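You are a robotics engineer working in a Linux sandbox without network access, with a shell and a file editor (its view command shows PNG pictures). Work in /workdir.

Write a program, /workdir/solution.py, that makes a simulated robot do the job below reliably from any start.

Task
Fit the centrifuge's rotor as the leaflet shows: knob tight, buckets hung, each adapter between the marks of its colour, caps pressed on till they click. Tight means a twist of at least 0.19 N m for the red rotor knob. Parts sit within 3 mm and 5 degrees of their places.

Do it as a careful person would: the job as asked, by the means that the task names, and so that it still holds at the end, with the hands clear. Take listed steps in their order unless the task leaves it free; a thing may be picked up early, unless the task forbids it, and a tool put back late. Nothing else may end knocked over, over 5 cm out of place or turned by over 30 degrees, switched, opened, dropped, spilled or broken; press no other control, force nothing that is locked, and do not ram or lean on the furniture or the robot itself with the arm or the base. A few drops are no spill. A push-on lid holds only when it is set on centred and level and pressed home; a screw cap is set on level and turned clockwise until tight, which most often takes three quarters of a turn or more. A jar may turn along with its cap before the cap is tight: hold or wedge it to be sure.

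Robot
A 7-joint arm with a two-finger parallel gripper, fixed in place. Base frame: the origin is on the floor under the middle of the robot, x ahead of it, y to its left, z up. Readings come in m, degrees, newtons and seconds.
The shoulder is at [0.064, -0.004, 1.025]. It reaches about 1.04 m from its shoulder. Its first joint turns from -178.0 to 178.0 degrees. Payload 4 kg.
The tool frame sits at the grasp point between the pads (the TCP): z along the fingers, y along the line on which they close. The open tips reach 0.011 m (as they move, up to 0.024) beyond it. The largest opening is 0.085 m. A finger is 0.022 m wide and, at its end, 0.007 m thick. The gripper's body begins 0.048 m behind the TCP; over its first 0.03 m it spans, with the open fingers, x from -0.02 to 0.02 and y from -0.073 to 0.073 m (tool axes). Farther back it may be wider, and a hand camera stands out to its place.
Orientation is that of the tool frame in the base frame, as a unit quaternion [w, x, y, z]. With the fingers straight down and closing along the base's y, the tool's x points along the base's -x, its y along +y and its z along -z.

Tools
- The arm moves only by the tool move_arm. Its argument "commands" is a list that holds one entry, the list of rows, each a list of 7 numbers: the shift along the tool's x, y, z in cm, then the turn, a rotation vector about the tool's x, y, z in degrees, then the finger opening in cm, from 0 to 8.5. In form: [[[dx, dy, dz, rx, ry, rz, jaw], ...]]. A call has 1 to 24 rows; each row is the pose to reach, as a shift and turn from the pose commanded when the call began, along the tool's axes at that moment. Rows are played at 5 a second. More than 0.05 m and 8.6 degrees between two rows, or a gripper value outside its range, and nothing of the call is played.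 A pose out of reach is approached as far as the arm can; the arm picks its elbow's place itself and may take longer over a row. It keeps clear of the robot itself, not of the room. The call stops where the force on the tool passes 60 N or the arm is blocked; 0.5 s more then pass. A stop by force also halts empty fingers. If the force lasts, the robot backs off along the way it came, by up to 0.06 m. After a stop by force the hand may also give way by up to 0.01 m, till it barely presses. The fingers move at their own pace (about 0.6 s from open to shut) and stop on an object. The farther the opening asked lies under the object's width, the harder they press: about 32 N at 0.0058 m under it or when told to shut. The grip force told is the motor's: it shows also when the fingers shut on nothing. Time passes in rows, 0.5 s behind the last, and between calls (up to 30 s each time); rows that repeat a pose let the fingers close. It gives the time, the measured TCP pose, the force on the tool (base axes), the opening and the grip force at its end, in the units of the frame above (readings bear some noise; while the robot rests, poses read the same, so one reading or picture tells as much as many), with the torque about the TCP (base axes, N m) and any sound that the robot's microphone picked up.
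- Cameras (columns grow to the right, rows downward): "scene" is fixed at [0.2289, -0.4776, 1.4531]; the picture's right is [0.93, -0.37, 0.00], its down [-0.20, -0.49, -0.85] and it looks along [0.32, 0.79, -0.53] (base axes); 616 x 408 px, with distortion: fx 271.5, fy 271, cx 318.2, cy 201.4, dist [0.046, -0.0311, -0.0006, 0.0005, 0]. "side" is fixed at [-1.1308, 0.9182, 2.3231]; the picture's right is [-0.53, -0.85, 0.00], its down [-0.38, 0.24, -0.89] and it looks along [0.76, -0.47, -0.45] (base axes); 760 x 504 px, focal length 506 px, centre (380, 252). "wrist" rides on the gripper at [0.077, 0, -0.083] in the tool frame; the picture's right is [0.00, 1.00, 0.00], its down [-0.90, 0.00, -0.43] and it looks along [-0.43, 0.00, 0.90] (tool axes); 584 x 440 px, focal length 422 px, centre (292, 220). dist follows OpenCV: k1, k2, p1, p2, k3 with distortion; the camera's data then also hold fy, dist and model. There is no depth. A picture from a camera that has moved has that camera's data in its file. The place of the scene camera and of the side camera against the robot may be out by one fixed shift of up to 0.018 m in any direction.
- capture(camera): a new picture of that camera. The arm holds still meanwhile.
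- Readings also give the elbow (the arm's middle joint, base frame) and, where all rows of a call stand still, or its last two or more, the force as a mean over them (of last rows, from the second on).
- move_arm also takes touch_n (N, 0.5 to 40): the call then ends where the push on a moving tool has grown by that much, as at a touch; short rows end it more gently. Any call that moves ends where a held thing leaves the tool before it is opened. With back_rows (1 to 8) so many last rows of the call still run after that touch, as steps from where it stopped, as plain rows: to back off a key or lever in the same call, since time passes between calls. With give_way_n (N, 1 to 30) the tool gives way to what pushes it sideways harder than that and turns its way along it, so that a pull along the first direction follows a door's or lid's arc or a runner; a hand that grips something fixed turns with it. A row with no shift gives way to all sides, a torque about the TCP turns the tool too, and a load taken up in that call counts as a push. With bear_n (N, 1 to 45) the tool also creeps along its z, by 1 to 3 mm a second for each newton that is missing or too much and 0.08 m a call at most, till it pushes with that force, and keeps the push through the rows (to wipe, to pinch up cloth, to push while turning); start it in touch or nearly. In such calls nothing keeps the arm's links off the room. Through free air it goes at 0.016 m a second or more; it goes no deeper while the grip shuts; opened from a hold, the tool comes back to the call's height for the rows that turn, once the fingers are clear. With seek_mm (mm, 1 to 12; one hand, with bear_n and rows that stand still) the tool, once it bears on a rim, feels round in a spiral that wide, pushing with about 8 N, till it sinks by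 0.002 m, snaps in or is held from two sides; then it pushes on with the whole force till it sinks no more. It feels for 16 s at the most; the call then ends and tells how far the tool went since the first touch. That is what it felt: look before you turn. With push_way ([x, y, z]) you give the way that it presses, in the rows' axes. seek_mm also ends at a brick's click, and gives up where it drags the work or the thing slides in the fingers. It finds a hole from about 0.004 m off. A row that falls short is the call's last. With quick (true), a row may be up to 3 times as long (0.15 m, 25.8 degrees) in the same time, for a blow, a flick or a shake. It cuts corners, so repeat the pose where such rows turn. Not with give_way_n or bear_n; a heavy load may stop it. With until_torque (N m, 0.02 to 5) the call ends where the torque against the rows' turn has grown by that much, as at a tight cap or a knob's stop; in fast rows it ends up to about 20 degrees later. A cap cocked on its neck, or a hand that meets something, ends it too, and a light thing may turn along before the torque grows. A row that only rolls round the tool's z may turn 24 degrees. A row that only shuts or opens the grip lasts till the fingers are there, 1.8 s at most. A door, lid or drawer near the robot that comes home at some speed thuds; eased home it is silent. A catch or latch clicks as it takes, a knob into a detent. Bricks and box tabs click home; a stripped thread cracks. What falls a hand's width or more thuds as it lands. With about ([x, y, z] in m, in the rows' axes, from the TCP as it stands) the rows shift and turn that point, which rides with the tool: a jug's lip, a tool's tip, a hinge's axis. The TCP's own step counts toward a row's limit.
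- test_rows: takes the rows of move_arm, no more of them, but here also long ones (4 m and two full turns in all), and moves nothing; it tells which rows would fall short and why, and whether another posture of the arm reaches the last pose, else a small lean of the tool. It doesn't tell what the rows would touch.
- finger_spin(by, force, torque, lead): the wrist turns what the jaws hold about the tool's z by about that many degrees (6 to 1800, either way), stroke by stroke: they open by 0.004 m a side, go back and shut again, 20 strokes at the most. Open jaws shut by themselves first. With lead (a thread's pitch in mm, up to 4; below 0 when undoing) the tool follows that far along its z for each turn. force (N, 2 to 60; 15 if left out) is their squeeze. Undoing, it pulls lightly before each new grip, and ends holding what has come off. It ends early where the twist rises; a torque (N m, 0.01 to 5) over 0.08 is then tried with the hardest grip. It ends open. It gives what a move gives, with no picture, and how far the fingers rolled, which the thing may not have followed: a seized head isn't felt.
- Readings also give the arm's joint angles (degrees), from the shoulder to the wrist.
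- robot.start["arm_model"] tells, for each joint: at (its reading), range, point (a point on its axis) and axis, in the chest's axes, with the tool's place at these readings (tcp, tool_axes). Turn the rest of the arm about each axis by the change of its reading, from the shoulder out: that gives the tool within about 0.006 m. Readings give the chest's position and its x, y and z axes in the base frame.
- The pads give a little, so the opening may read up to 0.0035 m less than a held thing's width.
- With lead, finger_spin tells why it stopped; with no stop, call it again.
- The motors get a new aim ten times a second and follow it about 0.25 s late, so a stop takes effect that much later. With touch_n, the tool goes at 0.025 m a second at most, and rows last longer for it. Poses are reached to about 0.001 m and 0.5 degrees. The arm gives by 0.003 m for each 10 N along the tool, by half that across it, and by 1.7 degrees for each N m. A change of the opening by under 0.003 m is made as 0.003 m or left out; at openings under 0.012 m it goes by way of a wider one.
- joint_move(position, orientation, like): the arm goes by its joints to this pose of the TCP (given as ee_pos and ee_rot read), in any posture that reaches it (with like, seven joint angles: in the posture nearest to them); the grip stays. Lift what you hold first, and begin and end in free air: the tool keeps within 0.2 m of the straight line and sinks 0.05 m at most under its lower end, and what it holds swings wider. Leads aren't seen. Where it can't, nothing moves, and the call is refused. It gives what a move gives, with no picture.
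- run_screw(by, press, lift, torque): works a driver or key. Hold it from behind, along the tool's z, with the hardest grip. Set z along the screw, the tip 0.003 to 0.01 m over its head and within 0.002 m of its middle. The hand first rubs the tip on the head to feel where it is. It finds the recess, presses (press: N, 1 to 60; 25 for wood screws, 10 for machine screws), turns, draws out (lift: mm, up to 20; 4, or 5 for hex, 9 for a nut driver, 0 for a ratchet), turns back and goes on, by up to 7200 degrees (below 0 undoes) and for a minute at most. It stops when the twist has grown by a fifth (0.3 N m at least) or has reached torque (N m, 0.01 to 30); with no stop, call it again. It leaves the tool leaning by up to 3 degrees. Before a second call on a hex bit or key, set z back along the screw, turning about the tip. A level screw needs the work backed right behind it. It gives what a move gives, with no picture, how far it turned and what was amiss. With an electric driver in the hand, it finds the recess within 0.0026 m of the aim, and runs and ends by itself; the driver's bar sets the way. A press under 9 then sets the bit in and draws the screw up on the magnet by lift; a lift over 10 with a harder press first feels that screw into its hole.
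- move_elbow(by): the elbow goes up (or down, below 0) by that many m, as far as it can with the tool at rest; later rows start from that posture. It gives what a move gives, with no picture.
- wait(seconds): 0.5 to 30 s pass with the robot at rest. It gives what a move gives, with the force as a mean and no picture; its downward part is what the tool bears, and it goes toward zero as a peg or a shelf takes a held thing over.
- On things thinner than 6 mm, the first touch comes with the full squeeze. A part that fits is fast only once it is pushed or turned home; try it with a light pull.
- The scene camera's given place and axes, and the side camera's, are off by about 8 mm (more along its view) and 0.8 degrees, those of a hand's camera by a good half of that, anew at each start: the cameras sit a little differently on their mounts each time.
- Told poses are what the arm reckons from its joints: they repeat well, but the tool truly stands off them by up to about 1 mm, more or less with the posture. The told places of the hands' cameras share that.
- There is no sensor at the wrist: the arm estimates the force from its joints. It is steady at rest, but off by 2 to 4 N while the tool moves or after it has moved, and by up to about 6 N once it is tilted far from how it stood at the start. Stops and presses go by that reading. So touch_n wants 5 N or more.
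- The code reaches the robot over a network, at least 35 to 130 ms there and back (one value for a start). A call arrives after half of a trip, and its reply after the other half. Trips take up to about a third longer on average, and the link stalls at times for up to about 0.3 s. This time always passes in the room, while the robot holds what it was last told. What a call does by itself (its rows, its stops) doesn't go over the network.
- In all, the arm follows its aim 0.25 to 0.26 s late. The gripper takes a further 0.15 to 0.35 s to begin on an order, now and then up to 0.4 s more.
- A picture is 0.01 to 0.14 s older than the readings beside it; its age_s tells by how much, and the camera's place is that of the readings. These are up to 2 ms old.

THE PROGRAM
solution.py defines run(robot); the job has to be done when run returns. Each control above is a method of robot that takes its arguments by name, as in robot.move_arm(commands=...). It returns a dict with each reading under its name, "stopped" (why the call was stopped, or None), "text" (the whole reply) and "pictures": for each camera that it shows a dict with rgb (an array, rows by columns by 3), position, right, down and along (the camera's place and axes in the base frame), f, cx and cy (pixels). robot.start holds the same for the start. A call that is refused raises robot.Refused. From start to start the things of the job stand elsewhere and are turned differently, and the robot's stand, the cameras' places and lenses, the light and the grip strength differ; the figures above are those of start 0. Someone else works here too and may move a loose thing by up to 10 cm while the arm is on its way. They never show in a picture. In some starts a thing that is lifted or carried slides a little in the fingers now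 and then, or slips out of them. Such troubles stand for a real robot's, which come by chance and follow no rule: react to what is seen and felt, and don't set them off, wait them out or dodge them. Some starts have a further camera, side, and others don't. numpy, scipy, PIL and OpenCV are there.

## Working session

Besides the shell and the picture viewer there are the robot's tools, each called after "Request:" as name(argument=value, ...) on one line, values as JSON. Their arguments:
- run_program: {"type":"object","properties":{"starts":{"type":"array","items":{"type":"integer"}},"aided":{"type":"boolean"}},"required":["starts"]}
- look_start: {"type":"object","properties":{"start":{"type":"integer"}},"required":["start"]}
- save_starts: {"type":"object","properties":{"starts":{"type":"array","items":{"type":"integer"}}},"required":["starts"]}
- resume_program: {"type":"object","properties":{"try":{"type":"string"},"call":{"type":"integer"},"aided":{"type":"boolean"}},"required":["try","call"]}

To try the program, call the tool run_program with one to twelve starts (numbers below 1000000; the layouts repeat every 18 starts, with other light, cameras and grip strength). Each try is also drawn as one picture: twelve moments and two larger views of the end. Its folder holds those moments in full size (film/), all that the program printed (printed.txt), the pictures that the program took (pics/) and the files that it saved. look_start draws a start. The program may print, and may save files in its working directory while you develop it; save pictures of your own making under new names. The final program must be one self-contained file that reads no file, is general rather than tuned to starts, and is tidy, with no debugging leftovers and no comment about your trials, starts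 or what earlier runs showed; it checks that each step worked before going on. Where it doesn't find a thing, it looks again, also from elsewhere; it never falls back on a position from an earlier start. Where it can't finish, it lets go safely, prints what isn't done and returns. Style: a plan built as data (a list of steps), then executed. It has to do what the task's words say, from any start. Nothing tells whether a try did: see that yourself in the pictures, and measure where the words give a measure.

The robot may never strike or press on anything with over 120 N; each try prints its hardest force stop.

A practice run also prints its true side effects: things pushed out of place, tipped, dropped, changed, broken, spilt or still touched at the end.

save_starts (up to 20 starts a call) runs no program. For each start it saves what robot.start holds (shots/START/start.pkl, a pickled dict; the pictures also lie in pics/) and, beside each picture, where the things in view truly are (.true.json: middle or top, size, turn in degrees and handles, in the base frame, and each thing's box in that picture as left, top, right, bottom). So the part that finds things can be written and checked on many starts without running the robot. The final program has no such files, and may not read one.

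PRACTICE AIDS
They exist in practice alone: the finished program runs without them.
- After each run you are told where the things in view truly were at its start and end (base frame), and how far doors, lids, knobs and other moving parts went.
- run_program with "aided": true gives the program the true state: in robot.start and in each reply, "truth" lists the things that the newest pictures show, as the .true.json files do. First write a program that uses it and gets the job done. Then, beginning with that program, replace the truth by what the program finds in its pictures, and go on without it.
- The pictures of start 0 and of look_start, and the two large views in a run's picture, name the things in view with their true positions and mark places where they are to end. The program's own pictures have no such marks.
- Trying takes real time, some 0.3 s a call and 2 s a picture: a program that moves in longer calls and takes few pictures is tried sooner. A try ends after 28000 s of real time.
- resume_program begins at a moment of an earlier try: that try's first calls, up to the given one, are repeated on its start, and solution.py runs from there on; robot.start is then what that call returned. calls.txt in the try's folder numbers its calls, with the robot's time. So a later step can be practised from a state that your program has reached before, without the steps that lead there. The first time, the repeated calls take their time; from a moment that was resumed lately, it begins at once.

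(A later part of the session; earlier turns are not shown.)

```bash
cd /workdir && cat src/00_head.py src/10_geometry.py src/20_hand.py src/25_arm.py src/60_scene.py
```

```text
"""Fit a swing-out rotor into a centrifuge: rotor, knob, buckets, adapters, caps."""

from collections import Counter
from contextlib import suppress
from copy import copy
from dataclasses import dataclass, replace
from functools import lru_cache
from itertools import combinations_with_replacement, islice, product

import cv2
import numpy as np
from numpy.linalg import inv, norm
from scipy.spatial.transform import Rotation


# ---------------------------------------------------------------- geometry
# A pose is a 4 x 4 matrix. Lengths are in metres, angles in degrees.

UP = np.array([0.0, 0.0, 1.0])


def pose_of(position=(0, 0, 0), axes=np.eye(3)):
    pose = np.eye(4)
    pose[:3, :3], pose[:3, 3] = axes, position
    return pose


def shift(x=0.0, y=0.0, z=0.0):
    return pose_of((x, y, z))


def turn(axis, degrees):
    return pose_of(axes=Rotation.from_euler(axis, degrees, degrees=True).as_matrix())


def raised(pose, height):
    return shift(z=height) @ pose


def carry(pose, points):
    """Points given in the frame `pose`, expressed in its parent frame."""
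    return np.asarray(points) @ pose[:3, :3].T + pose[:3, 3]


def within(pose, points):
    """Points given in the parent frame, expressed in the frame `pose`."""
    return (np.asarray(points) - pose[:3, 3]) @ pose[:3, :3]


def nudged(pose, step):
    """The pose after a shift and a turn (radians) along its own axes."""
    return pose @ pose_of(step[:3], Rotation.from_rotvec(step[3:]).as_matrix())


def between(a, b, share):
    spin = Rotation.from_matrix(a[:3, :3].T @ b[:3, :3]).as_rotvec()
    return nudged(a, share * np.r_[within(a, b[:3, 3]), spin])


def distance(a, b):
    return norm(a[:3, 3] - b[:3, 3])


def angle(a, b):
    return np.degrees(Rotation.from_matrix(a[:3, :3].T @ b[:3, :3]).magnitude())


def heading(vector):
    return np.degrees(np.arctan2(vector[1], vector[0]))


def tilt(pose):
    return np.degrees(np.arccos(np.clip(pose[2, 2], -1, 1)))


def wrapped(degrees, period=360):
    return (degrees + period / 2) % period - period / 2


def circle(radius, height, count=48):
    """Points of a level circle and its anticlockwise direction at each."""
    a = np.arange(count) * 2 * np.pi / count
    outward = np.c_[np.cos(a), np.sin(a), np.zeros(count)]
    return outward * radius + UP * height, np.cross(UP, outward)


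def rectangle(middle, half_x, half_y, count=6, share=0.7):
    """Points on the sides of a level rectangle and its anticlockwise direction at each."""
    outward = np.repeat(circle(1, 0, 4)[0], count, axis=0)
    along = np.cross(UP, outward)
    spread = np.tile(np.linspace(-share, share, count), 4)[:, None]
    return middle + (outward + spread * along) * [half_x, half_y, 0], along


def box_gap(points, low, high):
    """Signed distance of points from a box."""
    d = np.maximum(np.subtract(low, points), points - np.asarray(high))
    return norm(np.maximum(d, 0), axis=-1) + np.minimum(d.max(axis=-1), 0)


def cylinder_gap(points, radius, low, high):
    """Signed distance of points from a cylinder about the z axis."""
    flat = np.stack([np.hypot(points[..., 0], points[..., 1]), points[..., 2]], axis=-1)
    return box_gap(flat, (-radius, low), (radius, high))


def box_corners(low, high):
    return np.array(list(product(*zip(low, high))))


def box_skin(low, high, spacing):
    """Points spread over the faces of a box."""
    ticks = [np.linspace(a, b, int(np.ceil((b - a) / spacing)) + 1) for a, b in zip(low, high)]
    grid = np.stack(np.meshgrid(*ticks), axis=-1).reshape(-1, 3)
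    return grid[box_gap(grid, low, high) > -1e-6]


# ---------------------------------------------------------------- the hand

FULL_OPENING = 0.085
CAMERA_ON_TOOL = shift(0.0769, 0.0002, -0.0826) @ turn("y", -25.5) @ turn("z", 90)


def tip_reach(opening):
    """How far the finger tips stand beyond the TCP at this opening."""
    link = 0.05715
    return 0.024 - link + np.sqrt(link ** 2 - (opening / 2 - 0.0055) ** 2)


def finger_boxes(opening):
    """Pads, finger backs and knuckles as boxes in the tool frame."""
    tip, half = tip_reach(opening), opening / 2
    boxes = []
    for width, inner, outer, back, front in ((0.011, 0.0, 0.007, 0.0375, 0.0),
                                             (0.010, 0.007, 0.0135, 0.040, 0.006),
                                             (0.020, 0.0, 0.030, 0.075, 0.040)):
        for side in (1, -1):
            near, far = sorted((side * (half + inner), side * (half + outer)))
            boxes.append(((-width, near, tip - back), (width, far, tip - front)))
    return boxes


@lru_cache
def hand_skin(opening):
    """Points spread over the fingers, the gripper's body and the cameras on it, in the tool frame."""
    body = (((-0.020, -0.068, -0.103), (0.020, 0.068, -0.050)),
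            ((-0.056, -0.017, -0.120), (-0.033, 0.017, -0.084)),
            ((0.035, -0.021, -0.115), (0.100, 0.021, -0.078)),
            ((0.000, -0.045, -0.170), (0.082, 0.045, -0.135)))
    return np.vstack([box_skin(*box, 0.008) for box in finger_boxes(opening)[:4]]
                     + [box_skin(*box, 0.015) for box in (*finger_boxes(opening)[4:], *body)]
                     + [circle(0.040, z, 20)[0] for z in np.arange(-0.145, -0.1, 0.014)])


# ---------------------------------------------------------------- the arm

WRIST = -0.31 * UP          # in the tool frame
EASY_STRETCH, FULL_STRETCH = 0.715, 0.735
MAST_BEARING = 92           # beyond this angle of the first joint the elbow nears the robot's mast


class Setback(Exception):
    """A step went wrong in a way that a fresh look and another attempt may mend."""


class NoWay(Setback):
    """The arm cannot get to a pose."""


class Impasse(Exception):
    """A step cannot be done, however often it is attempted."""


class Kinematics:
    """The arm's geometry, from the model that the robot gives."""

    def __init__(self, start):
        model = start["arm_model"]
        chest = pose_of(start["chest position"], np.transpose(start["chest axes"]))
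        self.zero, self.limits = np.array(model["at"]), np.array(model["range"])
        self.points, self.axes = carry(chest, model["point"]), np.array(model["axis"]) @ chest[:3, :3].T
        self.tool = chest @ pose_of(model["tcp"], np.transpose(model["tool_axes"]))
        self.shoulder = self.points[0] * [1, 1, 0]

    def forward(self, joints):
        """The tool's pose, and a point and the direction of each joint's axis."""
        motion, points, axes = np.eye(4), [], []
        spins = Rotation.from_rotvec(self.axes * np.radians(joints - self.zero)[:, None]).as_matrix()
        for point, axis, spin in zip(self.points, self.axes, spins):
            points.append(carry(motion, point))
            axes.append(motion[:3, :3] @ axis)
            motion = motion @ pose_of(point - spin @ point, spin)
        return motion @ self.tool, np.array(points), np.array(axes)

    def bearing(self, point):
        return heading(point - self.shoulder)

    def stretch(self, tool):
        return norm(carry(tool, WRIST) - self.points[1])

    def eased(self, tool):
        """The pose, leaning towards the robot as much as it takes to be within easy reach."""
        pivot = pose_of(tool[:3, 3]) @ turn("z", self.bearing(tool[:3, 3]))
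        leaning = (pivot @ turn("y", -lean) @ inv(pivot) @ tool for lean in range(0, 30, 2))
        return next((pose for pose in leaning if self.stretch(pose) < EASY_STRETCH), tool)

    def posture(self, tool):
        """Elbow-up joint angles that reach this pose with room to spare, or None."""
        bearing = self.bearing(carry(tool, WRIST))
        joints = np.array([bearing, 35, 0, 80, 0, 65, heading(tool[:3, 1]) - bearing + 90])
        used = [0, 1, 3, 4, 5, 6]
        for _ in range(25):
            now, points, axes = self.forward(joints)
            error = np.r_[(tool - now)[:3, 3], 0.3 * Rotation.from_matrix(tool[:3, :3] @ now[:3, :3].T).as_rotvec()]
            if norm(error) < 2e-4:
                joints = wrapped(joints)
                inside = np.all((joints > self.limits[:, 0] + 5) & (joints < self.limits[:, 1] - 5))
                return joints if inside and joints[0] < MAST_BEARING and joints[3] > 14 and joints[5] > 12 else None
            jacobian = np.r_[np.cross(axes, now[:3, 3] - points).T, 0.3 * axes.T][:, used]
            step = np.linalg.solve(jacobian.T @ jacobian + 1e-5 * np.eye(6), jacobian.T @ error)
            joints[used] += np.degrees(step) * min(1, 0.4 / abs(step).max())
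        return None

    def links(self, joints):
        """Points along the middle of the forearm and the wrist."""
        tool, points, _ = self.forward(joints)
        return np.vstack([np.linspace(points[3], points[5], 12), np.linspace(points[5], carry(tool, -0.17 * UP), 8)])


class Arm:
    """Moves the tool to poses in the base frame and keeps the latest readings."""

    def __init__(self, robot):
        self.robot, self.reading = robot, robot.start
        self.aim, self.jaw, self.holding = self.pose, min(self.opening, FULL_OPENING), False
        self.heard = ""

    @property
    def pose(self):
        return pose_of(self.reading["ee_pos"], Rotation.from_quat(np.roll(self.reading["ee_rot"], -1)).as_matrix())

    @property
    def opening(self):
        return self.reading["grip_width"]

    @property
    def joints(self):
        return np.array(self.reading["joint angles"])

    @property
    def force(self):
        return np.array(self.reading["force"])

    @property
    def twist(self):
        return self.reading["moment"][2]

    def note(self, reading, aim):
        """Take in a reply; true if the call ran to its end and the tool is on its aim."""
        self.reading = reading
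        self.heard += str(reading.get("heard") or "")
        give = 0.004 + 0.001 * norm(self.force)
        arrived = not reading["stopped"] and distance(self.pose, aim) < give and angle(self.pose, aim) < 500 * give
        self.aim = aim if arrived else self.pose
        if self.holding and (self.opening < 0.01 or "left the tool" in str(reading["stopped"])):
            self.holding = False
            raise Setback("the part slipped out of the fingers")
        return arrived

    def follow(self, poses, **options):
        """Play the poses as rows; false if the arm stopped short."""
        for first in range(0, len(poses), 24):
            batch = poses[first:first + 24]
            steps = [inv(self.aim) @ pose for pose in batch]
            rows = [np.r_[100 * step[:3, 3], Rotation.from_matrix(step[:3, :3]).as_rotvec(degrees=True),
                          100 * self.jaw].tolist() for step in steps]
            if not self.note(self.robot.move_arm(commands=[rows], **options), batch[-1]):
                return False
        return True

    def line(self, goal, speed=0.12, **options):
        """Go straight to a pose; false if the arm stopped short."""
        rows = int(max(distance(self.aim, goal) * 5 / speed, angle(self.aim, goal) / 6)) + 1
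        return self.follow([between(self.aim, goal, (row + 1) / rows) for row in range(rows)], **options)

    def feel(self, goal, slack=0.002, force=7):
        """Go gently towards a pose; false if something stops the tool more than `slack` short of it."""
        for _ in range(3):
            start = self.aim
            if self.line(goal, 0.025, touch_n=force) or distance(self.aim, goal) < slack:
                return True
            if distance(self.aim, start) < 0.002:
                break
        return False

    def swing(self, goal, joints):
        """Go by the joints to a pose, in the given posture; false if the robot refuses."""
        orientation = np.roll(Rotation.from_matrix(goal[:3, :3]).as_quat(), 1)
        try:
            reading = self.robot.joint_move(position=goal[:3, 3].tolist(), orientation=orientation.tolist(),
                                            like=joints.tolist())
        except self.robot.Refused:
            return False
        if not self.note(reading, goal):
            raise Setback("the arm was stopped on its way")
        return True

    def spin(self, degrees, torque, pitch):
        """Screw down what stands between the fingers; true once it resists with this torque."""
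        self.reading = self.robot.finger_spin(by=degrees, force=20, torque=torque, lead=pitch)
        self.aim, self.jaw = self.pose, self.opening
        return "torque" in str(self.reading["stopped"])

    def open(self, width):
        if abs(width - self.jaw) > 0.001:
            self.holding, self.jaw = False, min(width, FULL_OPENING)
            self.follow([self.aim])

    def shut(self):
        self.open(0.0)

    def wait(self, seconds):
        self.note(self.robot.wait(seconds=seconds), self.aim)


# ---------------------------------------------------------------- what stands where

ROOMY, TIGHT = 0.012, 0.002
BENCH_FRONT = 0.2           # how far the bench reaches in front of the spindle


class Scene:
    """The centrifuge, the leaflet, the parts fitted so far and the loose parts."""

    def __init__(self, centrifuge, kinds):
        self.centrifuge, self.bench = centrifuge, centrifuge[2, 3]
        self.lid, self.leaflet = LID_OPEN, None
        self.wanted = Counter(kinds)
        self.loose, self.fitted = [], {}
        self.clear_spots = []       # places of the bench where parts can be put down
        self.phantoms = []          # places where something only looked like a part
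        self.vain_searches = 0      # every other one takes a closer look at poorer likenesses too

    def missing(self):
        return self.wanted - Counter(part.kind for part in self.loose)

    def edgewards(self, part):
        """How much nearer than the spindle a part is to the bench's front edge."""
        return max(0.0, -within(self.centrifuge, part.middle)[0])

    def gap(self, points, ignore=None):
        """Room around points. Room towards the bench and the fitted parts, which are well known, counts more."""
        gaps = [centrifuge_gap(within(self.centrifuge, points), self.lid), 5 * (points[..., 2] - self.bench - 0.001)]
        if self.leaflet is not None:
            gaps.append(leaflet_gap(within(self.leaflet, points)))
        low, high = points.reshape(-1, 3).min(axis=0), points.reshape(-1, 3).max(axis=0)
        for parts, worth in ((self.loose, 1), (self.fitted.values(), 4)):
            gaps += [worth * part.gap(points) for part in parts
                     if part is not ignore and box_gap(part.middle, low, high) < 0.1]
        return np.min(gaps, axis=0)

    def sight(self, view, part=None):
        """The view, knowing what may hide this part."""
        return view.among(lambda points: self.gap(points, part))

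    def notice(self, view):
        """Bring the loose parts up to date with a picture: confirm, strike off, then search for the rest."""
        seen, hidden = [], []
        for part in self.loose:
            sight = self.sight(view, part)
            shown = sight.shows(part.skin).mean()
            pose, share = settle([sight], part.kind, part.pose) if shown > 0.5 else (None, 0)
            if share > LEAST_AGREEMENT[part.kind] - 0.1:
                part.pose = pose if shown > 0.7 else part.pose
                seen.append(part)
            elif shown < 0.7:
                hidden.append(part)
        self.loose = seen
        for kind in self.missing() if view.eye[2] > self.bench + 0.15 and view.camera[2, 2] < -0.7 else ():
            sight = self.sight(view)
            for part in seen:
                if part.kind == kind:
                    sight.cover(part.skin)
            least = LEAST_AGREEMENT[kind] - 0.25 * (self.vain_searches % 2)
            for part, share in sorted(find_parts(sight, kind, self.bench), key=lambda find: -find[1]):
                if (share > least and sight.shows(part.skin).mean() > 0.7 and self.edgewards(part) < BENCH_FRONT
                        and all(norm((part.middle - phantom)[:2]) > 0.025 for phantom in self.phantoms)):
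                    self.loose.append(part)
        self.loose += [part for part in hidden if self.missing()[part.kind]
                       and all(norm(part.middle - other.middle) > 0.03 for other in self.loose)]
```

```bash
cd /workdir && cat dev/monkey.py dev/one.sh dev/lg.sh dev/sum.sh dev/build.sh; cat dev/dry.py; dev/one.sh 030_start13 | head -80
```

```text
# ---- development only: lets parts fall, to practise picking them up again
_take = Job.take; _dropped = set(); _rng = [None]
def _take2(self, grasp):
    _take(self, grasp)
    r = _rng[0] = _rng[0] or np.random.default_rng(int(abs(self.mount[0, 3]) * 1e9))
    if _step[0] in _dropped: return
    _dropped.add(_step[0])
    if r.random() > (0.8 if self.held.kind == "knob" else 0.4): return
    arm = self.arm; lean = r.uniform(10, 30) if self.held.kind == "rotor" else r.uniform(35, 75)
    pts = np.vstack([hand_skin(0.085), self.held.skin])
    for _ in range(60):
        pivot = pose_of(arm.aim[:3, 3]) @ turn("z", r.uniform(0, 360))
        goal = raised(pivot @ turn("y", lean) @ inv(pivot) @ arm.aim, -r.uniform(0.0, 0.08))
        way = [between(arm.aim, goal, s) for s in np.linspace(0, 1, 8)]
        if self.planner.room(way, pts).min() > 0.01 and all(map(self.planner.reaches, way)): break
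    else: return
    self.way_out = arm.aim; arm.line(goal); arm.open(0.085); arm.wait(1.0)
    raise Setback("DROP")
Job.take = _take2
_print = print
def print(*a):
    LOG("PRINT", *a)
    if "Not done" in a[0] or "fitted." in a[0]: _bi.print(a[0][:60])
#!/bin/bash
awk '/^[0-9]+ /{n=$1} /PRINT|  examined|REFUSED|Error/{print n, $0}' /workdir/runs/$1/log.txt | grep -v "rotor is fitted\|resists" | sed 's/PRINT //; s/ between the .* marks//; s/  */ /g' | cut -c1-${2:-100}
#!/bin/bash
# lg.sh RUN from to : compact log between call numbers
awk -v a=$2 -v b=$3 '/^[0-9]+ /{n=$1} n>=a && n<=b' /workdir/runs/$1/log.txt | sed -e 's/ q \[[^]]*\]//' -e "s/{'touch_n': 7}/touch/" -e 's/: the force on the tool.*//' -e 's/ t [0-9.]* / /' -e 's/  */ /g' -e "s/capture .*/cap/" | cut -c1-${4:-170}
#!/bin/bash
# sum.sh RUNPREFIX : setbacks with call numbers
for d in /workdir/runs/$1*; do echo "== ${d##*/}"; awk '/^[0-9]+ /{n=$1} /leaflet|PRINT|  examine|REFUSED|Error/{print n, $0}' $d/log.txt | grep -v "rotor is fitted\|resists" | sed 's/np.float64//g' | cut -c1-${2:-150}; done
#!/bin/bash
cd /workdir; cat src/*.py dev/trace.py "$@" > solution.py; python -m pyflakes solution.py 2>/dev/null | head; python -c "compile(open('solution.py').read(),'s','exec')"; wc -l solution.py
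"""dry planning of whole job on true layouts"""
import sys; sys.path.insert(0,'/workdir/dev')
from lay import *
import time
def mk(s):
    K,sc,lf=layout(s); sc.leaflet=lf
    j=Job.__new__(Job); j.scene=sc; j.kinematics=K; j.planner=Planner(K,sc)
    pl=[p.pose[:3,3] for p in sc.loose]; sc.clear_spots=[(a+b)/2 for a,b in combinations_with_replacement(pl,2)]
    return j
def dry(j,kinds=None):
    sc,P=j.scene,j.planner; out=[]
    for kind in kinds or [st.arguments[0] for st in PLAN if st.action is Job.fit]:
        for att in range(6):
            goals=j.places_for(kind); parts=[p for p in sc.loose if p.kind==kind]
            gs=[g for g in [P.transfer(p,goals) for p in parts if tilt(p.pose)<20] if g]
            if gs:
                g=max(gs,key=lambda g:g.merit+40*min(0,within(sc.centrifuge,g.part.middle)[0])); c=P.inward(g); sc.loose.remove(g.part)
                goal=P.best_goal(kind,inv(g.tool)@g.part.pose,goals); sc.fitted[kind,goal.seat]=Part(kind,goal.pose)
                x=within(sc.centrifuge,g.part.middle)[0]; x2=x+c[1][:3,3]@sc.centrifuge[:3,0]
                out.append('%s%.0f/%.0f'%(kind[:2],g.merit,180-tilt(g.tool))+('[%.0f>%.0f]'%(x*100,x2*100) if x<-.06 else '')); break
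            state={}
            def take(g): state['g']=g; sc.loose.remove(g.part)
            def aside():
                g=state['g']
                for st in('upright','lying','inverted'):
                    goal=P.best_goal(g.part.kind,inv(g.tool)@g.part.pose,P.bench_places(g.part,st))
                    if goal: break
                sc.loose.append(Part(g.part.kind,goal.pose)); out.append('REGRIP(%s %.0f/%.0f %s)'%(g.part.kind[:2],g.merit,180-tilt(g.tool),st)); sc.lid=LID_OPEN
            def drag(t,pull): t.part.pose=pull@t.part.pose; pull=pull[:3,3]; out.append('DRAG(%.0f/%.0f %s)'%(t.merit,180-tilt(t.tool),(pull@sc.centrifuge[:3,:2]*100).round()))
            def lid(a): sc.lid=a; out.append('LID')
            j.take,j.put_aside,j.drag,j.swing_lid=take,aside,drag,lid
            try: j.free_up(parts)
            except Setback: out.append('FAIL '+kind); return out
        else: out.append('LOOP '+kind); return out
    return out
if __name__=='__main__':
  for s in map(int,sys.argv[1:]):
    t=time.time(); j=mk(s)
    lk=[j.planner.reaches(j.above(0.2, 0.35, span, 0, slant)) for span in (0.58, 0.52) for slant in (-20, -28, -36)]
    print(s,''.join('x' if a else '.' for a in lk),' '.join(dry(j)),round(time.time()-t),flush=True)
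def at(run,n):
    v=W(f'/workdir/runs/{run}/{n:04d}.pkl'); j=mk(int(run.split('start')[1])%18); j.scene=v.scene; j.planner=Planner(j.kinematics,v.scene)
    j.held=v.d['held'] and Part(*v.d['held']); return v,j,j.planner
66 set the knob on the stud: DROP
74 examined 0.85 0
136 hang bucket 1: DROP
144 examined 0.89 88
149 examined 0.88 0
154 examined 0.92 0
196 hang bucket 2: DROP
204 examined 0.72 0
245 hang bucket 3: DROP
253 examined 0.76 88
338 hang bucket 4: DROP
345 examined 0.98 0
370 hang bucket 4: things have moved around the bucket
379 examined 0.87 88
414 414 REFUSED joint_move it found no way there; nothing moved {'position': [0.8256942461426474, 0.
414 hang bucket 4: there is no free way to a pose
470 put blue adapter 1: DROP
478 examined 0.91 90
611 put yellow adapter 2: DROP
619 examined 0.95 90
634 put yellow adapter 2: the yellow adapter has shifted in the fingers
762 set cap 3 on: DROP
769 examined 0.99 0
817 set cap 3 on: the cap does not go down into its place
877 set cap 3 on: the cap does not go down into its place
936 set cap 3 on: the cap does not go down into its place
995 set cap 3 on: the cap does not go down into its place
1055 set cap 3 on: the cap does not go down into its place
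1115 set cap 3 on: the cap does not go down into its place
1175 set cap 3 on: the cap does not go down into its place
1234 set cap 3 on: the cap does not go down into its place
1295 set cap 3 on: the cap does not go down into its place
1354 set cap 3 on: the cap does not go down into its place
1411 set cap 3 on: the cap does not go down into its place
1469 set cap 3 on: the cap does not go down into its place
1529 set cap 3 on: the cap does not go down into its place
1556 set cap 4 on: DROP
1564 examined 0.85 180
1609 set cap 4 on: the cap does not go down into its place
1675 press cap 4 till it clicks: there is no cap on this bucket
1681 Not done: set cap 3 on; press cap 4 till it clicks
```

```bash
cd /workdir && dev/lg.sh 030_start13 770 822 150; grep -n "inspect" runs/030_start13/log.txt | sed -n '1,200p' | tail -60 | cut -c1-140
```

```text
770 joint_move [0.5778, 0.1194, 0.9383] F [-0.3, 0.4, 0.1] M 0.04 w 0.0853 
771 move_arm [0.5778, 0.1194, 0.9384] F [-0.3, 0.4, 0.0] M 0.04 w 0.0672 
772 cap
 loose cap(-60,-195) cap(-142,-372) missing {}
773 move_arm [0.5785, 0.1199, 0.8063] F [1.3, 1.0, -1.9] M 0.09 w 0.0672 
774 cap
 loose cap(-61,-195) cap(-142,-372) missing {}
775 move_arm touch [0.5776, 0.1192, 0.7659] F [0.1, -1.2, 0.0] M 0.02 w 0.0672 
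776 cap
 loose cap(-61,-195) cap(-142,-372) missing {}
777 move_arm [0.5777, 0.1192, 0.7664] F [0.2, -1.1, 0.0] M 0.04 w 0.0508 
778 move_arm [0.5774, 0.119, 0.7788] F [0.1, -0.8, -1.5] M 0.05 w 0.0508 
779 move_arm [0.624, 0.16, 0.7784] F [0.8, -0.5, -1.2] M 0.15 w 0.0508 
780 move_arm [0.6235, 0.1591, 0.9387] F [-0.1, -0.2, -1.3] M -0.04 w 0.0508 
781 cap
 share 0.91
 held cap in cf [ -0.1 -195.6 172.9 -0.8 -0.9 -41.1] in hand [-0.2 -0.2 12.2] [-11.3 0.1]
782 joint_move [0.4539, 0.3569, 0.9377] F [1.9, 0.1, -0.9] M 0.01 w 0.0508 
783 cap
 share 0.95
 held cap in cf [ 2.1 62. 172.4 -0. -1.2 58.6] in hand [ 0.7 -0.1 11.4] [-12.3 0.1]
784 move_arm [0.4546, 0.3568, 0.9108] F [0.3, 0.0, -0.7] M -0.03 w 0.0508 
785 cap
 share 1.0
 held cap in cf [ 1.7 61.2 145.9 -0. -0.5 58.9] in hand [ 0.6 -0. 11.2] [-12.9 0. ]
786 move_arm touch [0.4548, 0.3582, 0.9067] F [1.1, 1.5, 0.2] M 0.01 w 0.0508 stopped in row 4
787 move_arm touch [0.4542, 0.3576, 0.9062] F [0.5, 0.1, 1.1] M -0.03 w 0.0508 stopped in row 3
788 cap
 share 0.98
 held cap in cf [ 2.5 62.1 141.7 -0. -1.4 59. ] in hand [ 0.4 -0. 11.2] [-13.5 -0.1]
789 move_arm [0.4547, 0.3562, 0.9096] F [0.7, -0.7, -2.1] M 0.01 w 0.0508 
790 move_arm [0.4538, 0.3559, 0.9099] F [1.6, 0.2, -1.8] M -0.06 w 0.0508 
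791 cap
 share 0.98
 held cap in cf [ 0.6 60.9 145.1 0.2 -0.2 58.5] in hand [ 0.4 -0. 11.2] [-14. -0.]
792 move_arm [0.4541, 0.3561, 0.91] F [0.7, 0.1, -2.8] M -0.05 w 0.0508 
793 move_arm touch [0.4545, 0.3566, 0.907] F [1.1, -0.3, 0.5] M 0.01 w 0.0508 stopped in row 3
794 move_arm touch [0.4542, 0.3574, 0.9065] F [0.6, 0.3, 0.4] M -0.01 w 0.0508 stopped in row 3
795 cap
 share 0.98
 held cap in cf [ 1.8 61.5 141.8 -0. -0.9 58.5] in hand [ 0.2 0. 11.3] [-15. -0.1]
796 move_arm [0.4548, 0.3556, 0.9099] F [0.1, 1.3, -1.1] M -0.04 w 0.0508 
797 move_arm [0.4549, 0.3558, 0.909] F [0.9, -0.2, -2.2] M -0.02 w 0.0508 
798 cap
 share 0.95
 held cap in cf [ 1.1 60.1 144.7 0.4 -0.4 59. ] in hand [ 0.3 -0. 11.2] [-15.4 0.1]
799 move_arm [0.455, 0.3559, 0.9088] F [1.3, -0.2, -1.2] M -0.07 w 0.0508 
800 move_arm touch [0.4547, 0.3573, 0.9069] F [0.3, 0.6, -0.5] M -0.04 w 0.0508 stopped in row 4
801 move_arm touch [0.4542, 0.3575, 0.9065] F [0.6, 1.2, 0.7] M -0.04 w 0.0508 stopped in row 3
802 cap
 share 1.0
 held cap in cf [ 1.5 61.5 141.8 0.2 -1.2 59. ] in hand [ 0. -0. 11.4] [-16.5 0. ]
803 move_arm [0.4544, 0.3555, 0.9097] F [2.0, 0.5, -1.4] M -0.11 w 0.0508 
804 move_arm [0.4544, 0.3559, 0.9094] F [0.9, 0.1, -1.7] M 0.03 w 0.0508 
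805 cap
 share 0.95
 held cap in cf [ 0.1 59.9 144.6 0.1 -0.1 58.5] in hand [ 0.1 -0. 11.3] [-16.6 0. ]
806 move_arm [0.4545, 0.356, 0.9095] F [-0.1, -0.8, -1.7] M -0.06 w 0.0508 
807 move_arm touch [0.4545, 0.357, 0.9068] F [0.9, -0.4, 0.0] M -0.01 w 0.0508 stopped in row 3
808 move_arm touch [0.4545, 0.3578, 0.9062] F [1.3, 0.9, 0.9] M -0.02 w 0.0508 stopped in row 3
809 cap
 share 0.98
 held cap in cf [ 1.8 61.6 141.8 0.4 -1.4 58.5] in hand [ 0.1 0. 11.3] [-17.8 0.1]
810 move_arm [0.4543, 0.3561, 0.9091] F [1.1, 0.1, -1.4] M -0.02 w 0.0508 
811 move_arm [0.4541, 0.3572, 0.9092] F [1.5, -0.5, -0.8] M 0.01 w 0.0508 
812 cap
 share 1.0
 held cap in cf [ 0.6 60.8 144.7 -0.1 0.2 59. ] in hand [ 0.1 0. 11.2] [-18.1 0.2]
813 move_arm [0.4542, 0.3567, 0.909] F [1.8, -0.4, -1.2] M 0.06 w 0.0508 
814 move_arm touch [0.4551, 0.358, 0.9065] F [0.8, -0.1, 0.1] M -0.01 w 0.0508 stopped in row 3
815 move_arm touch [0.4548, 0.3582, 0.906] F [2.1, 0.2, 0.2] M -0.21 w 0.0508 stopped in row 3
816 cap
 share 0.95
 held cap in cf [ 1.9 61.3 141.8 0.3 -1.3 59. ] in hand [-0.1 0.1 11.3] [-19.2 0.3]
817 move_arm [0.4545, 0.3562, 0.909] F [2.0, -0.6, -1.4] M -0.08 w 0.0508 
PRINT set cap 3 on: the cap does not go down into its place
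818 move_arm [0.4537, 0.3562, 0.9365] F [1.0, -0.1, -2.2] M 0.02 w 0.0508 
819 joint_move [0.3421, 0.4986, 0.9362] F [1.9, -0.3, -0.8] M -0.18 w 0.0508 
820 cap
 share 0.76
 held cap in cf [ 7.3 241.5 171.3 -0.1 2. 38.7] in hand [-0.7 0. 12.2] [-17.3 0.1]
821 move_arm [0.343, 0.4985, 0.7752] F [1.7, -0.4, -0.3] M 0.03 w 0.0508 
822 cap
 share 0.95
 held cap in cf [ 9.5 241.6 10.1 0.3 -0.7 38.8] in hand [-0.4 -0. 12. ] [-17.8 0.2]
962:   inspect ('rotor', None) 1.0 [ -0.   -0.5  92.3  -0.   -0.  -91.1]
963:   inspect ('knob', None) 0.95 [ -0.4  -0.  122.4  -0.   -0.    0.4]
964:   inspect ('bucket', 1) 0.57 [  62.3   -1.6   50.3    0.    -0.  -179.7]
965:   inspect ('bucket', 2) 0.59 [  2.   61.   50.6  -0.   -0.  -89.7]
966:   inspect ('bucket', 0) 0.66 [ -0.3 -62.6  49.4  -0.    0.   90.3]
967:   inspect ('bucket', 3) 0.5 [-62.2  -0.6  48.8  -0.    0.  179.9]
968:   inspect ('blue adapter', 1) 0.97 [ 63.5  -1.4  53.9   0.    0.  118.8]
969:   inspect ('blue adapter', 3) 0.94 [-63.1  -0.9  53.6  -0.    0.   38.8]
970:   inspect ('yellow adapter', 2) 0.83 [   1.9   60.7   54.7   -0.     0.  -101.2]
1119:691 capture ['fit', 'inspect', 'look_from']
1121:693 capture ['fit', 'inspect', 'look_from']
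1122:   inspect ('rotor', None) 1.0 [ -0.1  -0.4  92.5  -0.   -0.  -90.8]
1123:   inspect ('knob', None) 0.93 [ -0.4  -0.1 122.6  -0.   -0.    0.4]
1124:   inspect ('bucket', 1) 0.57 [  62.4   -1.3   50.1    0.    -0.  -179.7]
1125:   inspect ('bucket', 2) 0.59 [  1.7  60.9  51.1  -0.   -0.  -89.7]
1126:   inspect ('bucket', 0) 0.52 [  0.3 -62.1  52.2  -0.    0.   90.3]
1127:   inspect ('bucket', 3) 0.53 [-62.2  -1.2  48.4  -0.    0.  179.9]
1128:   inspect ('blue adapter', 1) 0.93 [ 63.4  -1.   54.3   0.    0.  118.8]
1129:   inspect ('blue adapter', 3) 0.92 [-62.9  -1.3  54.1  -0.    0.   38.8]
1130:   inspect ('yellow adapter', 2) 0.8 [   1.6   60.7   54.6   -0.     0.  -101.2]
1131:   inspect ('yellow adapter', 0) 0.85 [  -0.3  -62.    55.    -0.     0.  -121.2]
1174:720 capture ['fit', 'inspect', 'look_from']
1176:722 capture ['fit', 'inspect', 'look_from']
1177:   inspect ('rotor', None) 1.0 [  0.1  -0.5  92.    0.   -0.  -90.8]
1178:   inspect ('knob', None) 0.94 [ -0.1  -0.1 122.3  -0.   -0.    0.4]
1179:   inspect ('bucket', 2) 0.58 [  1.9  61.   50.8   0.   -0.  -89.7]
1180:   inspect ('bucket', 0) 0.52 [  0.7 -62.   50.3  -0.    0.   90.3]
1181:   inspect ('bucket', 3) 0.46 [-61.9  -0.9  49.4  -0.    0.  179.9]
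1182:   inspect ('blue adapter', 3) 0.94 [-62.9  -1.3  53.5  -0.    0.   38.8]
1183:   inspect ('yellow adapter', 2) 0.85 [   1.7   60.8   54.4   -0.     0.  -101.2]
1184:   inspect ('yellow adapter', 0) 0.81 [  -0.2  -62.3   54.4   -0.     0.  -121.2]
1185:   inspect ('cap', 1) 0.87 [ 63.6  -1.6 121.3   0.    0.  178.8]
1223:745 capture ['fit', 'inspect', 'look_from']
1225:747 capture ['fit', 'inspect', 'look_from']
1226:   inspect ('rotor', None) 0.99 [  0.1  -0.2  92.1   0.   -0.  -90.6]
1227:   inspect ('knob', None) 0.86 [ -0.2   0.2 122.2  -0.   -0.    0.4]
1228:   inspect ('bucket', 2) 0.63 [  1.7  61.4  50.1   0.   -0.  -89.7]
1229:   inspect ('bucket', 3) 0.52 [-62.   -1.   48.7  -0.    0.  179.9]
1230:   inspect ('blue adapter', 3) 0.96 [-63.   -1.1  53.4  -0.    0.   38.8]
1231:   inspect ('yellow adapter', 2) 0.78 [   1.5   61.1   54.2   -0.     0.  -101.2]
1232:   inspect ('cap', 1) 0.88 [ 63.6  -1.2 121.1   0.    0.  178.8]
1233:   inspect ('cap', 0) 0.89 [  0.7 -62.1 121.6  -0.    0.  -21.2]
2699:1645 capture ['fit', 'inspect', 'look_from']
2701:1647 capture ['fit', 'inspect', 'look_from']
2702:   inspect ('rotor', None) 1.0 [  0.3  -0.5  92.2   0.   -0.  -90.7]
2703:   inspect ('knob', None) 0.89 [ -0.1  -0.  122.6  -0.   -0.    0.4]
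2704:   inspect ('bucket', 3) 0.48 [-62.   -1.2  48.6   0.    0.  179.9]
2705:   inspect ('blue adapter', 3) 0.96 [-62.8  -1.4  53.3  -0.    0.   38.8]
2706:   inspect ('cap', 1) 0.91 [ 63.5  -1.7 121.4   0.    0.  178.8]
2707:   inspect ('cap', 0) 0.93 [  1.  -62.3 121.8  -0.    0.  -21.2]
2708:   inspect ('cap', 2) 0.94 [  2.1  62.  121.9  -0.    0.   38.8]
2748:1678 capture ['check', 'inspect', 'look_from']
2750:1680 capture ['check', 'inspect', 'look_from']
2751:   inspect ('rotor', None) 1.0 [  0.2  -0.3  92.3   0.   -0.  -91.1]
2752:   inspect ('knob', None) 0.86 [ -0.2   0.1 122.7  -0.   -0.    0.4]
2753:   inspect ('bucket', 3) 0.53 [-61.9  -0.6  49.8   0.    0.  179.9]
2754:   inspect ('blue adapter', 3) 0.89 [-62.7  -0.8  53.9  -0.    0.   38.8]
2755:   inspect ('cap', 1) 0.85 [ 63.2  -1.4 120.3   0.    0.  178.8]
2756:   inspect ('cap', 0) 0.94 [  0.3 -62.2 120.4  -0.    0.  -21.2]
2757:   inspect ('cap', 2) 0.93 [  2.4  62.4 120.9  -0.    0.   38.8]
```

```bash
cd /workdir && ls runs/030_start13 | head -20; ls runs/030_start13 | tail -12; cat dev/show.py; cat dev/trace.py
```

```text
0002.pkl
0004.pkl
0007.pkl
0009.pkl
0011.pkl
0013.pkl
0015.pkl
0018.pkl
0020.pkl
0022.pkl
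0024.pkl
0026.pkl
0029.pkl
0031.pkl
0033.pkl
0038.pkl
0040.pkl
0042.pkl
0044.pkl
0049.pkl
1640.pkl
1645.pkl
1647.pkl
1678.pkl
1680.pkl
calls.txt
film
film.png
log.txt
pics
printed.txt
solution.py
import sys; sys.path.insert(0,'/workdir/dev')
from lib import *
ims=[];lab=[];run=None
for a in sys.argv[1:]:
    if '_' in a: run=a; continue
    v=W(f'/workdir/runs/{run}/{int(a):04d}.pkl'); ims.append(gam(v.d['rgb'],.8)); lab.append(run+' '+a)
sheet(ims,'/workdir/v/a.png',min(3,len(ims)),1.0,lab)


# ---- development tracing (not part of the final program)
import pickle as _pk, builtins as _bi, time as _time, traceback as _tb
np.set_printoptions(precision=4, suppress=True, linewidth=200)
_log = open("log.txt", "w")
def LOG(*a):
    _bi.print(*a, file=_log); _log.flush()
def print(*a):
    import sys
    e = sys.exc_info()[1]
    if e is not None and not isinstance(e, Setback): LOG("Error", _tb.format_exc())
    LOG("PRINT", *a); _bi.print(*a)
def vec(T): return np.r_[T[:3,3]*1000,np.degrees(Rotation.from_matrix(T[:3,:3]).as_rotvec())].round(1)
class _Spy:
    def __init__(s, r): s._r = r; s.start = r.start; s.Refused = r.Refused; s.n = 0; s.last = r.start
    def __getattr__(s, name):
        def call(**kw):
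            s.n += 1
            try: r = getattr(s._r, name)(**kw)
            except s.Refused as e: LOG(s.n, 'REFUSED', name, e, kw if name != 'move_arm' else ''); raise
            if name == "capture":
                d = dict(r["pictures"][kw["camera"]]); d["w"] = s.last["grip_width"]; d["truth"] = r.get("truth")
                d["rgb"] = cv2.imencode(".png", np.ascontiguousarray(d["rgb"]))[1]; d.update(_state())
                _pk.dump(d, open("%04d.pkl" % s.n, "wb")); LOG(s.n, "capture", [f.name for f in _tb.extract_stack()[-5:-2]])
            else:
                s.last = r
                LOG(s.n, name, {k: v for k, v in kw.items() if k not in ("commands", "position", "orientation", "like")} or "", "t", r["t"], r["ee_pos"], "F", r["force"], "M", r["moment"][2], "w", r["grip_width"], "q", [round(x) for x in r["joint angles"]], r.get("heard") or "", (r["stopped"] or "")[:60])
            return r
        return call
_job = [None]
def _state():
    j = _job[0]; sc = j.scene; P = lambda p: p and (p.kind, p.pose, bool(p.sure))
    return dict(mount=j.mount, bracket=j.bracket, aim=j.arm.aim, holding=j.arm.holding, jaw=j.arm.jaw, q=j.arm.joints, held=P(j.held), clicked=set(j.clicked), step=_step[0],
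                scene=sc and dict(centrifuge=sc.centrifuge, wanted=dict(sc.wanted), loose=[P(p) for p in sc.loose], fitted={k: P(p) for k, p in sc.fitted.items()}, clear_spots=sc.clear_spots, lid=sc.lid, leaflet=sc.leaflet, phantoms=list(sc.phantoms)))
_init = Job.__init__
def _init2(self, robot, kinds): _init(self, robot, kinds); _job[0] = self
Job.__init__ = _init2
_step = [None]; _LOG = LOG
def LOG(*a):
    if a[0] == "STEP": _step[0] = a[1]
    _LOG(*a)
def _wrap(cls, name, after):
    f = getattr(cls, name)
    def g(self, *a, **k):
        r = f(self, *a, **k); after(self, r, *a); return r
    g.__name__ = name
    setattr(cls, name, g)
_wrap(Job, "look_at_held", lambda j, r, *a: LOG("   held", j.held.kind, "in cf", vec(inv(j.scene.centrifuge) @ r), "in hand", (j.held.middle * 1000).round(1), np.degrees(j.held.pose[:2, 2]).round(1)))
_wrap(Scene, "notice", lambda s, r, *a: LOG("   loose", " ".join("%s(%d,%d%s)" % (p.kind[:3], *(within(s.centrifuge, p.middle)[:2] * 1000), "" if tilt(p.pose) < 3 else " t%d" % tilt(p.pose)) for p in s.loose), "missing", dict(s.missing())))
_wrap(Planner, "transfer", lambda p, g, part, *a: LOG("   grasp", part.kind, (within(p.scene.centrifuge, part.middle) * 1000).round(), g and "merit %.1f lean %.0f twist %.0f open %.3f away %s" % (g.merit, 180 - tilt(g.tool), p.twist(g.tool), g.opening, (g.top - g.tool)[:3, 3].round(2))))
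_run = run
def run(robot):
    t = _time.process_time(); spy = _Spy(robot)
    try: _run(spy)
    except Exception: LOG(_tb.format_exc()); raise
    finally: _bi.print("calls", spy.n, "cpu", round(_time.process_time() - t))
```

```bash
cd /workdir && python dev/show.py 030_start13 747 785 788 && dev/lg.sh 030_start13 1612 1644 150; cat src/50_parts.py | sed -n 1,110p
```

```text
1612 cap
 share 0.92
 held cap in cf [ 13. -256. 171.8 0.4 1.2 -21. ] in hand [ 0.3 -0. 11.2] [1.9 0.4]
1613 move_arm [0.6712, 0.1233, 0.7751] F [-0.6, 1.1, -1.1] M 0.19 w 0.0508 
1614 cap
 share 0.92
 held cap in cf [ 13.6 -256.2 10.5 0.3 0.4 -21.3] in hand [ 0.5 0. 11. ] [2.3 0.4]
1615 move_arm touch [0.6722, 0.1235, 0.7655] F [0.4, 0.5, -0.1] M 0.12 w 0.0508 stopped in row 4
1616 cap
 share 0.95
 held cap in cf [ 14.5 -256.9 0.7 0. -0.2 -21.3] in hand [ 0.5 0.1 11. ] [2.4 0.3]
1617 move_arm [0.6708, 0.1232, 0.7654] F [-0.1, 0.3, -1.3] M 0.16 w 0.0601 
1618 move_arm [0.6715, 0.1232, 0.81] F [-0.1, 0.5, -1.7] M 0.08 w 0.0601 
1619 joint_move [0.6647, 0.0594, 1.1329] F [-0.5, 1.0, -2.0] M 0.02 w 0.0601 
1620 move_arm [0.6646, 0.0596, 1.1329] F [-0.5, 0.9, -1.9] M 0.0 w 0.0853 
1621 cap
 loose cap(13,-256) cap(7,260 t180) missing {}
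STEP set cap 4 on
 grasp cap [ 14. -257. 13.] merit 12.0 lean 0 twist 1 open 0.067 away [ 0. -0. 0.17]
1622 joint_move [0.6716, 0.1233, 0.9368] F [-0.2, 0.6, -1.9] M 0.03 w 0.0853 
1623 move_arm [0.6716, 0.1232, 0.9369] F [-0.2, 0.6, -1.9] M 0.04 w 0.0672 
1624 cap
 loose cap(13,-256) cap(7,260 t180) missing {}
1625 move_arm [0.6715, 0.1232, 0.8045] F [0.8, 1.3, -0.2] M 0.18 w 0.0672 
1626 cap
 loose cap(12,-256) cap(7,260 t180) missing {}
1627 move_arm touch [0.6708, 0.1232, 0.7652] F [-0.7, 0.8, -1.4] M 0.12 w 0.0672 
1628 cap
 loose cap(12,-255) cap(7,260 t180) missing {}
1629 move_arm [0.6709, 0.1233, 0.7657] F [-0.7, 0.7, -1.4] M 0.12 w 0.0508 
1630 move_arm [0.6707, 0.1232, 0.7711] F [0.3, 0.5, -1.9] M -0.03 w 0.0508 
1631 move_arm [0.6707, 0.1232, 0.7712] F [0.3, 0.5, -1.9] M -0.04 w 0.0508 
1632 move_arm [0.6713, 0.1232, 0.937] F [1.3, 1.8, -1.8] M 0.09 w 0.0508 
1633 cap
 share 0.85
 held cap in cf [ 13.1 -255.9 171.2 -0.2 -0.4 -21.3] in hand [ 0. -0.2 12.2] [-0.7 0.1]
1634 joint_move [0.4531, 0.3549, 0.9377] F [1.1, 0.8, -1.0] M 0.04 w 0.0508 
1635 cap
 share 0.87
 held cap in cf [ 1.9 62.3 172.8 0.2 -2.7 38.7] in hand [ 0.3 -0. 11.2] [-3.2 -0.3]
1636 move_arm [0.4534, 0.3553, 0.9099] F [0.5, 1.4, -1.2] M 0.1 w 0.0508 
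1637 cap
 share 0.92
 held cap in cf [ 0.5 61.6 144.3 0.1 0.8 38.7] in hand [ 0.2 -0.1 11.5] [-2.3 -0.3]
1638 move_arm [0.4534, 0.3549, 0.91] F [0.5, 0.0, -2.0] M 0.06 w 0.0508 
1639 move_arm touch [0.4535, 0.356, 0.8864] F [-0.7, -0.2, 0.5] M -0.02 w 0.0508 stopped in row 7
1640 cap
 share 0.87
 held cap in cf [ 2.2 62.6 121.5 0.2 -0.4 38.7] in hand [ 0.1 0. 11.3] [-2.6 -0.1]
1641 move_arm [0.4537, 0.3547, 0.8853] F [0.4, 1.4, -0.7] M 0.12 w 0.0601 
1642 move_arm [0.4533, 0.3543, 0.9307] F [-0.3, 0.5, -2.8] M 0.06 w 0.0601 
1643 joint_move [0.4968, 0.2516, 0.9727] F [0.9, 2.1, -2.3] M 0.09 w 0.0601 
1644 move_arm [0.4967, 0.2514, 0.9727] F [1.0, 2.1, -2.3] M 0.1 w 0.0853 
# ---------------------------------------------------------------- the parts
# A part's frame lies in the middle of its foot, with z along its axis.

@dataclass(frozen=True)
class Shape:
    colour: str
    profile: tuple      # (radius, height) of the circles that bound it
    mouth: tuple        # (radius, height) of its opening
    tips_at: float      # the height down to which the finger tips take it

    @property
    def radius(self):
        return max(radius for radius, _ in self.profile)

    @property
    def height(self):
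        return self.profile[-1][1]


ADAPTER_PROFILE = ((0.0169, 0.0), (0.0184, 0.0015), (0.0184, 0.086))
SHAPES = {
    "rotor": Shape(None, ((0.018, 0.0), (0.018, 0.030)), (0.0046, 0.030), 0.018),
    "knob": Shape("red", ((0.008, 0.0), (0.0159, 0.007), (0.0159, 0.020)), (0.00415, 0.020), 0.004),
    "bucket": Shape(None, ((0.020, 0.0), (0.022, 0.002), (0.022, 0.076)), (0.0192, 0.0742), 0.061),
    "blue adapter": Shape("blue", ADAPTER_PROFILE, (0.0145, 0.0855), 0.074),
    "yellow adapter": Shape("yellow", ADAPTER_PROFILE, (0.0085, 0.0855), 0.074),
    "cap": Shape("green", ((0.0254, 0.0), (0.0255, 0.024), (0.0235, 0.026)), (0.0225, 0.0), 0.004),
}
FLANGE_RADIUS, FLANGE_TOP, FLANGE_FLAT = 0.025, 0.069, 360 / 16
PIN_RADIUS, PIN_HEIGHT, PIN_END = 0.003, 0.052, 0.031
ARM_INNER, ARM_OUTER, ARM_END, ARM_TOP = 0.0235, 0.0315, 0.075, 0.016
NOTCH_RADIUS, NOTCH_FLOOR = 0.062, 0.007
MARK_MIDDLE, MARK_HALVES = (0.0435, 0.0275), (0.00955, 0.00355)
LEAST_AGREEMENT = {"rotor": 0.7, "knob": 0.72, "bucket": 0.5, "blue adapter": 0.7, "yellow adapter": 0.7, "cap": 0.6}
SEAT_COLOURS = ("yellow", "blue", "yellow", "blue")


def silhouette(view, pose, profile, shade, count=64):
    """The outer contour of a convex round body as this view shows it."""
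    points = np.vstack([circle(radius, height, 60)[0] for radius, height in profile])
    pixels = view.project(carry(pose, points))
    hull = cv2.convexHull(np.float32(pixels), clockwise=True, returnPoints=False).ravel()
    hull = np.r_[hull, hull[0]]
    length = np.r_[0, np.cumsum(norm(np.diff(pixels[hull], axis=0), axis=1))]
    here, ahead = (np.stack([np.interp((np.arange(count) + lead) / count * length[-1], length, column)
                             for column in points[hull].T], axis=1) for lead in (0, 0.1))
    return Edge(here, (ahead - here) / (norm(ahead - here, axis=1, keepdims=True) + 1e-12), shade)


def mark_poses():
    """Colour and pose, in the rotor's frame, of the eight marks."""
    return [(colour, turn("z", 90 * seat) @ shift(MARK_MIDDLE[0], side * MARK_MIDDLE[1], ARM_TOP))
            for seat, colour in enumerate(SEAT_COLOURS) for side in (1, -1)]


@lru_cache
def rotor_edges():
    points, along = rectangle(np.zeros(3), *MARK_HALVES, 4)
    edges = [Edge(*circle(*SHAPES["rotor"].mouth, 24), "dark")]
    for shade in ("yellow", "blue"):
        marks = [mark for colour, mark in mark_poses() if colour == shade]
        edges.append(Edge(np.vstack([carry(mark, points) for mark in marks]),
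                          np.vstack([along @ mark[:3, :3].T for mark in marks]), shade))
    return edges


def behind(points, eye, radius, height):
    """Which points are hidden from the eye by a disc on the z axis."""
    share = (height - points[..., 2:]) / (eye[2] - points[..., 2:] + 1e-12)
    return (share[..., 0] > 0) & (norm((points + (eye - points) * share)[..., :2], axis=-1) < radius)


def bucket_outline(view, pose):
    """The mouth, the contour and the flange of a bucket, as far as they stand out from where the view is taken."""
    shape, eye = SHAPES["bucket"], within(pose, view.eye)
    ray = eye - UP * shape.mouth[1]
    close, steepness = norm(ray) < 0.14, ray[2] / norm(ray)
    edges = [Edge(*circle(*shape.mouth, 64), "dark")] if steepness > (0.1 if close else 0.4) else []
    if steepness > 0.88 and not close:
        return edges + [Edge(*circle(FLANGE_RADIUS, FLANGE_TOP - 0.001), "light")]
    contour = silhouette(view, pose, shape.profile, "either", 40)
    if steepness > 0.88:
        plain = ~behind(contour.points, eye, FLANGE_RADIUS + 0.002, FLANGE_TOP)
        contour.points, contour.along = contour.points[plain], contour.along[plain]
    elif steepness < 0.4 if close else abs(pose[2, 2]) < 0.5:
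        points, along = circle(FLANGE_RADIUS, FLANGE_TOP - 0.0025 * (steepness < 0), 96)
        facing = points[:, :2] @ eye[:2] > 0.4 * FLANGE_RADIUS * norm(eye[:2])
        edges.append(Edge(points[facing], along[facing], "either", 9))
    return edges + [contour]


def outline_of(kind):
    """The function that lists the edges which a part of this kind shows."""
    shape = SHAPES[kind]

    def coloured_outline(view, pose):
        edges = [silhouette(view, pose, shape.profile, shape.colour)]
        side = 1 if shape.mouth[1] > 0 else -1
        ray = within(pose, view.eye) - UP * shape.mouth[1]
        if side * ray[2] > 0.4 * norm(ray):
            points, along = circle(*shape.mouth, 24)
            edges.append(Edge(points, -side * along, shape.colour))
        return edges

    return {"rotor": lambda *_: rotor_edges(), "bucket": bucket_outline}.get(kind, coloured_outline)


@dataclass(eq=False)
class Part:
    kind: str
```

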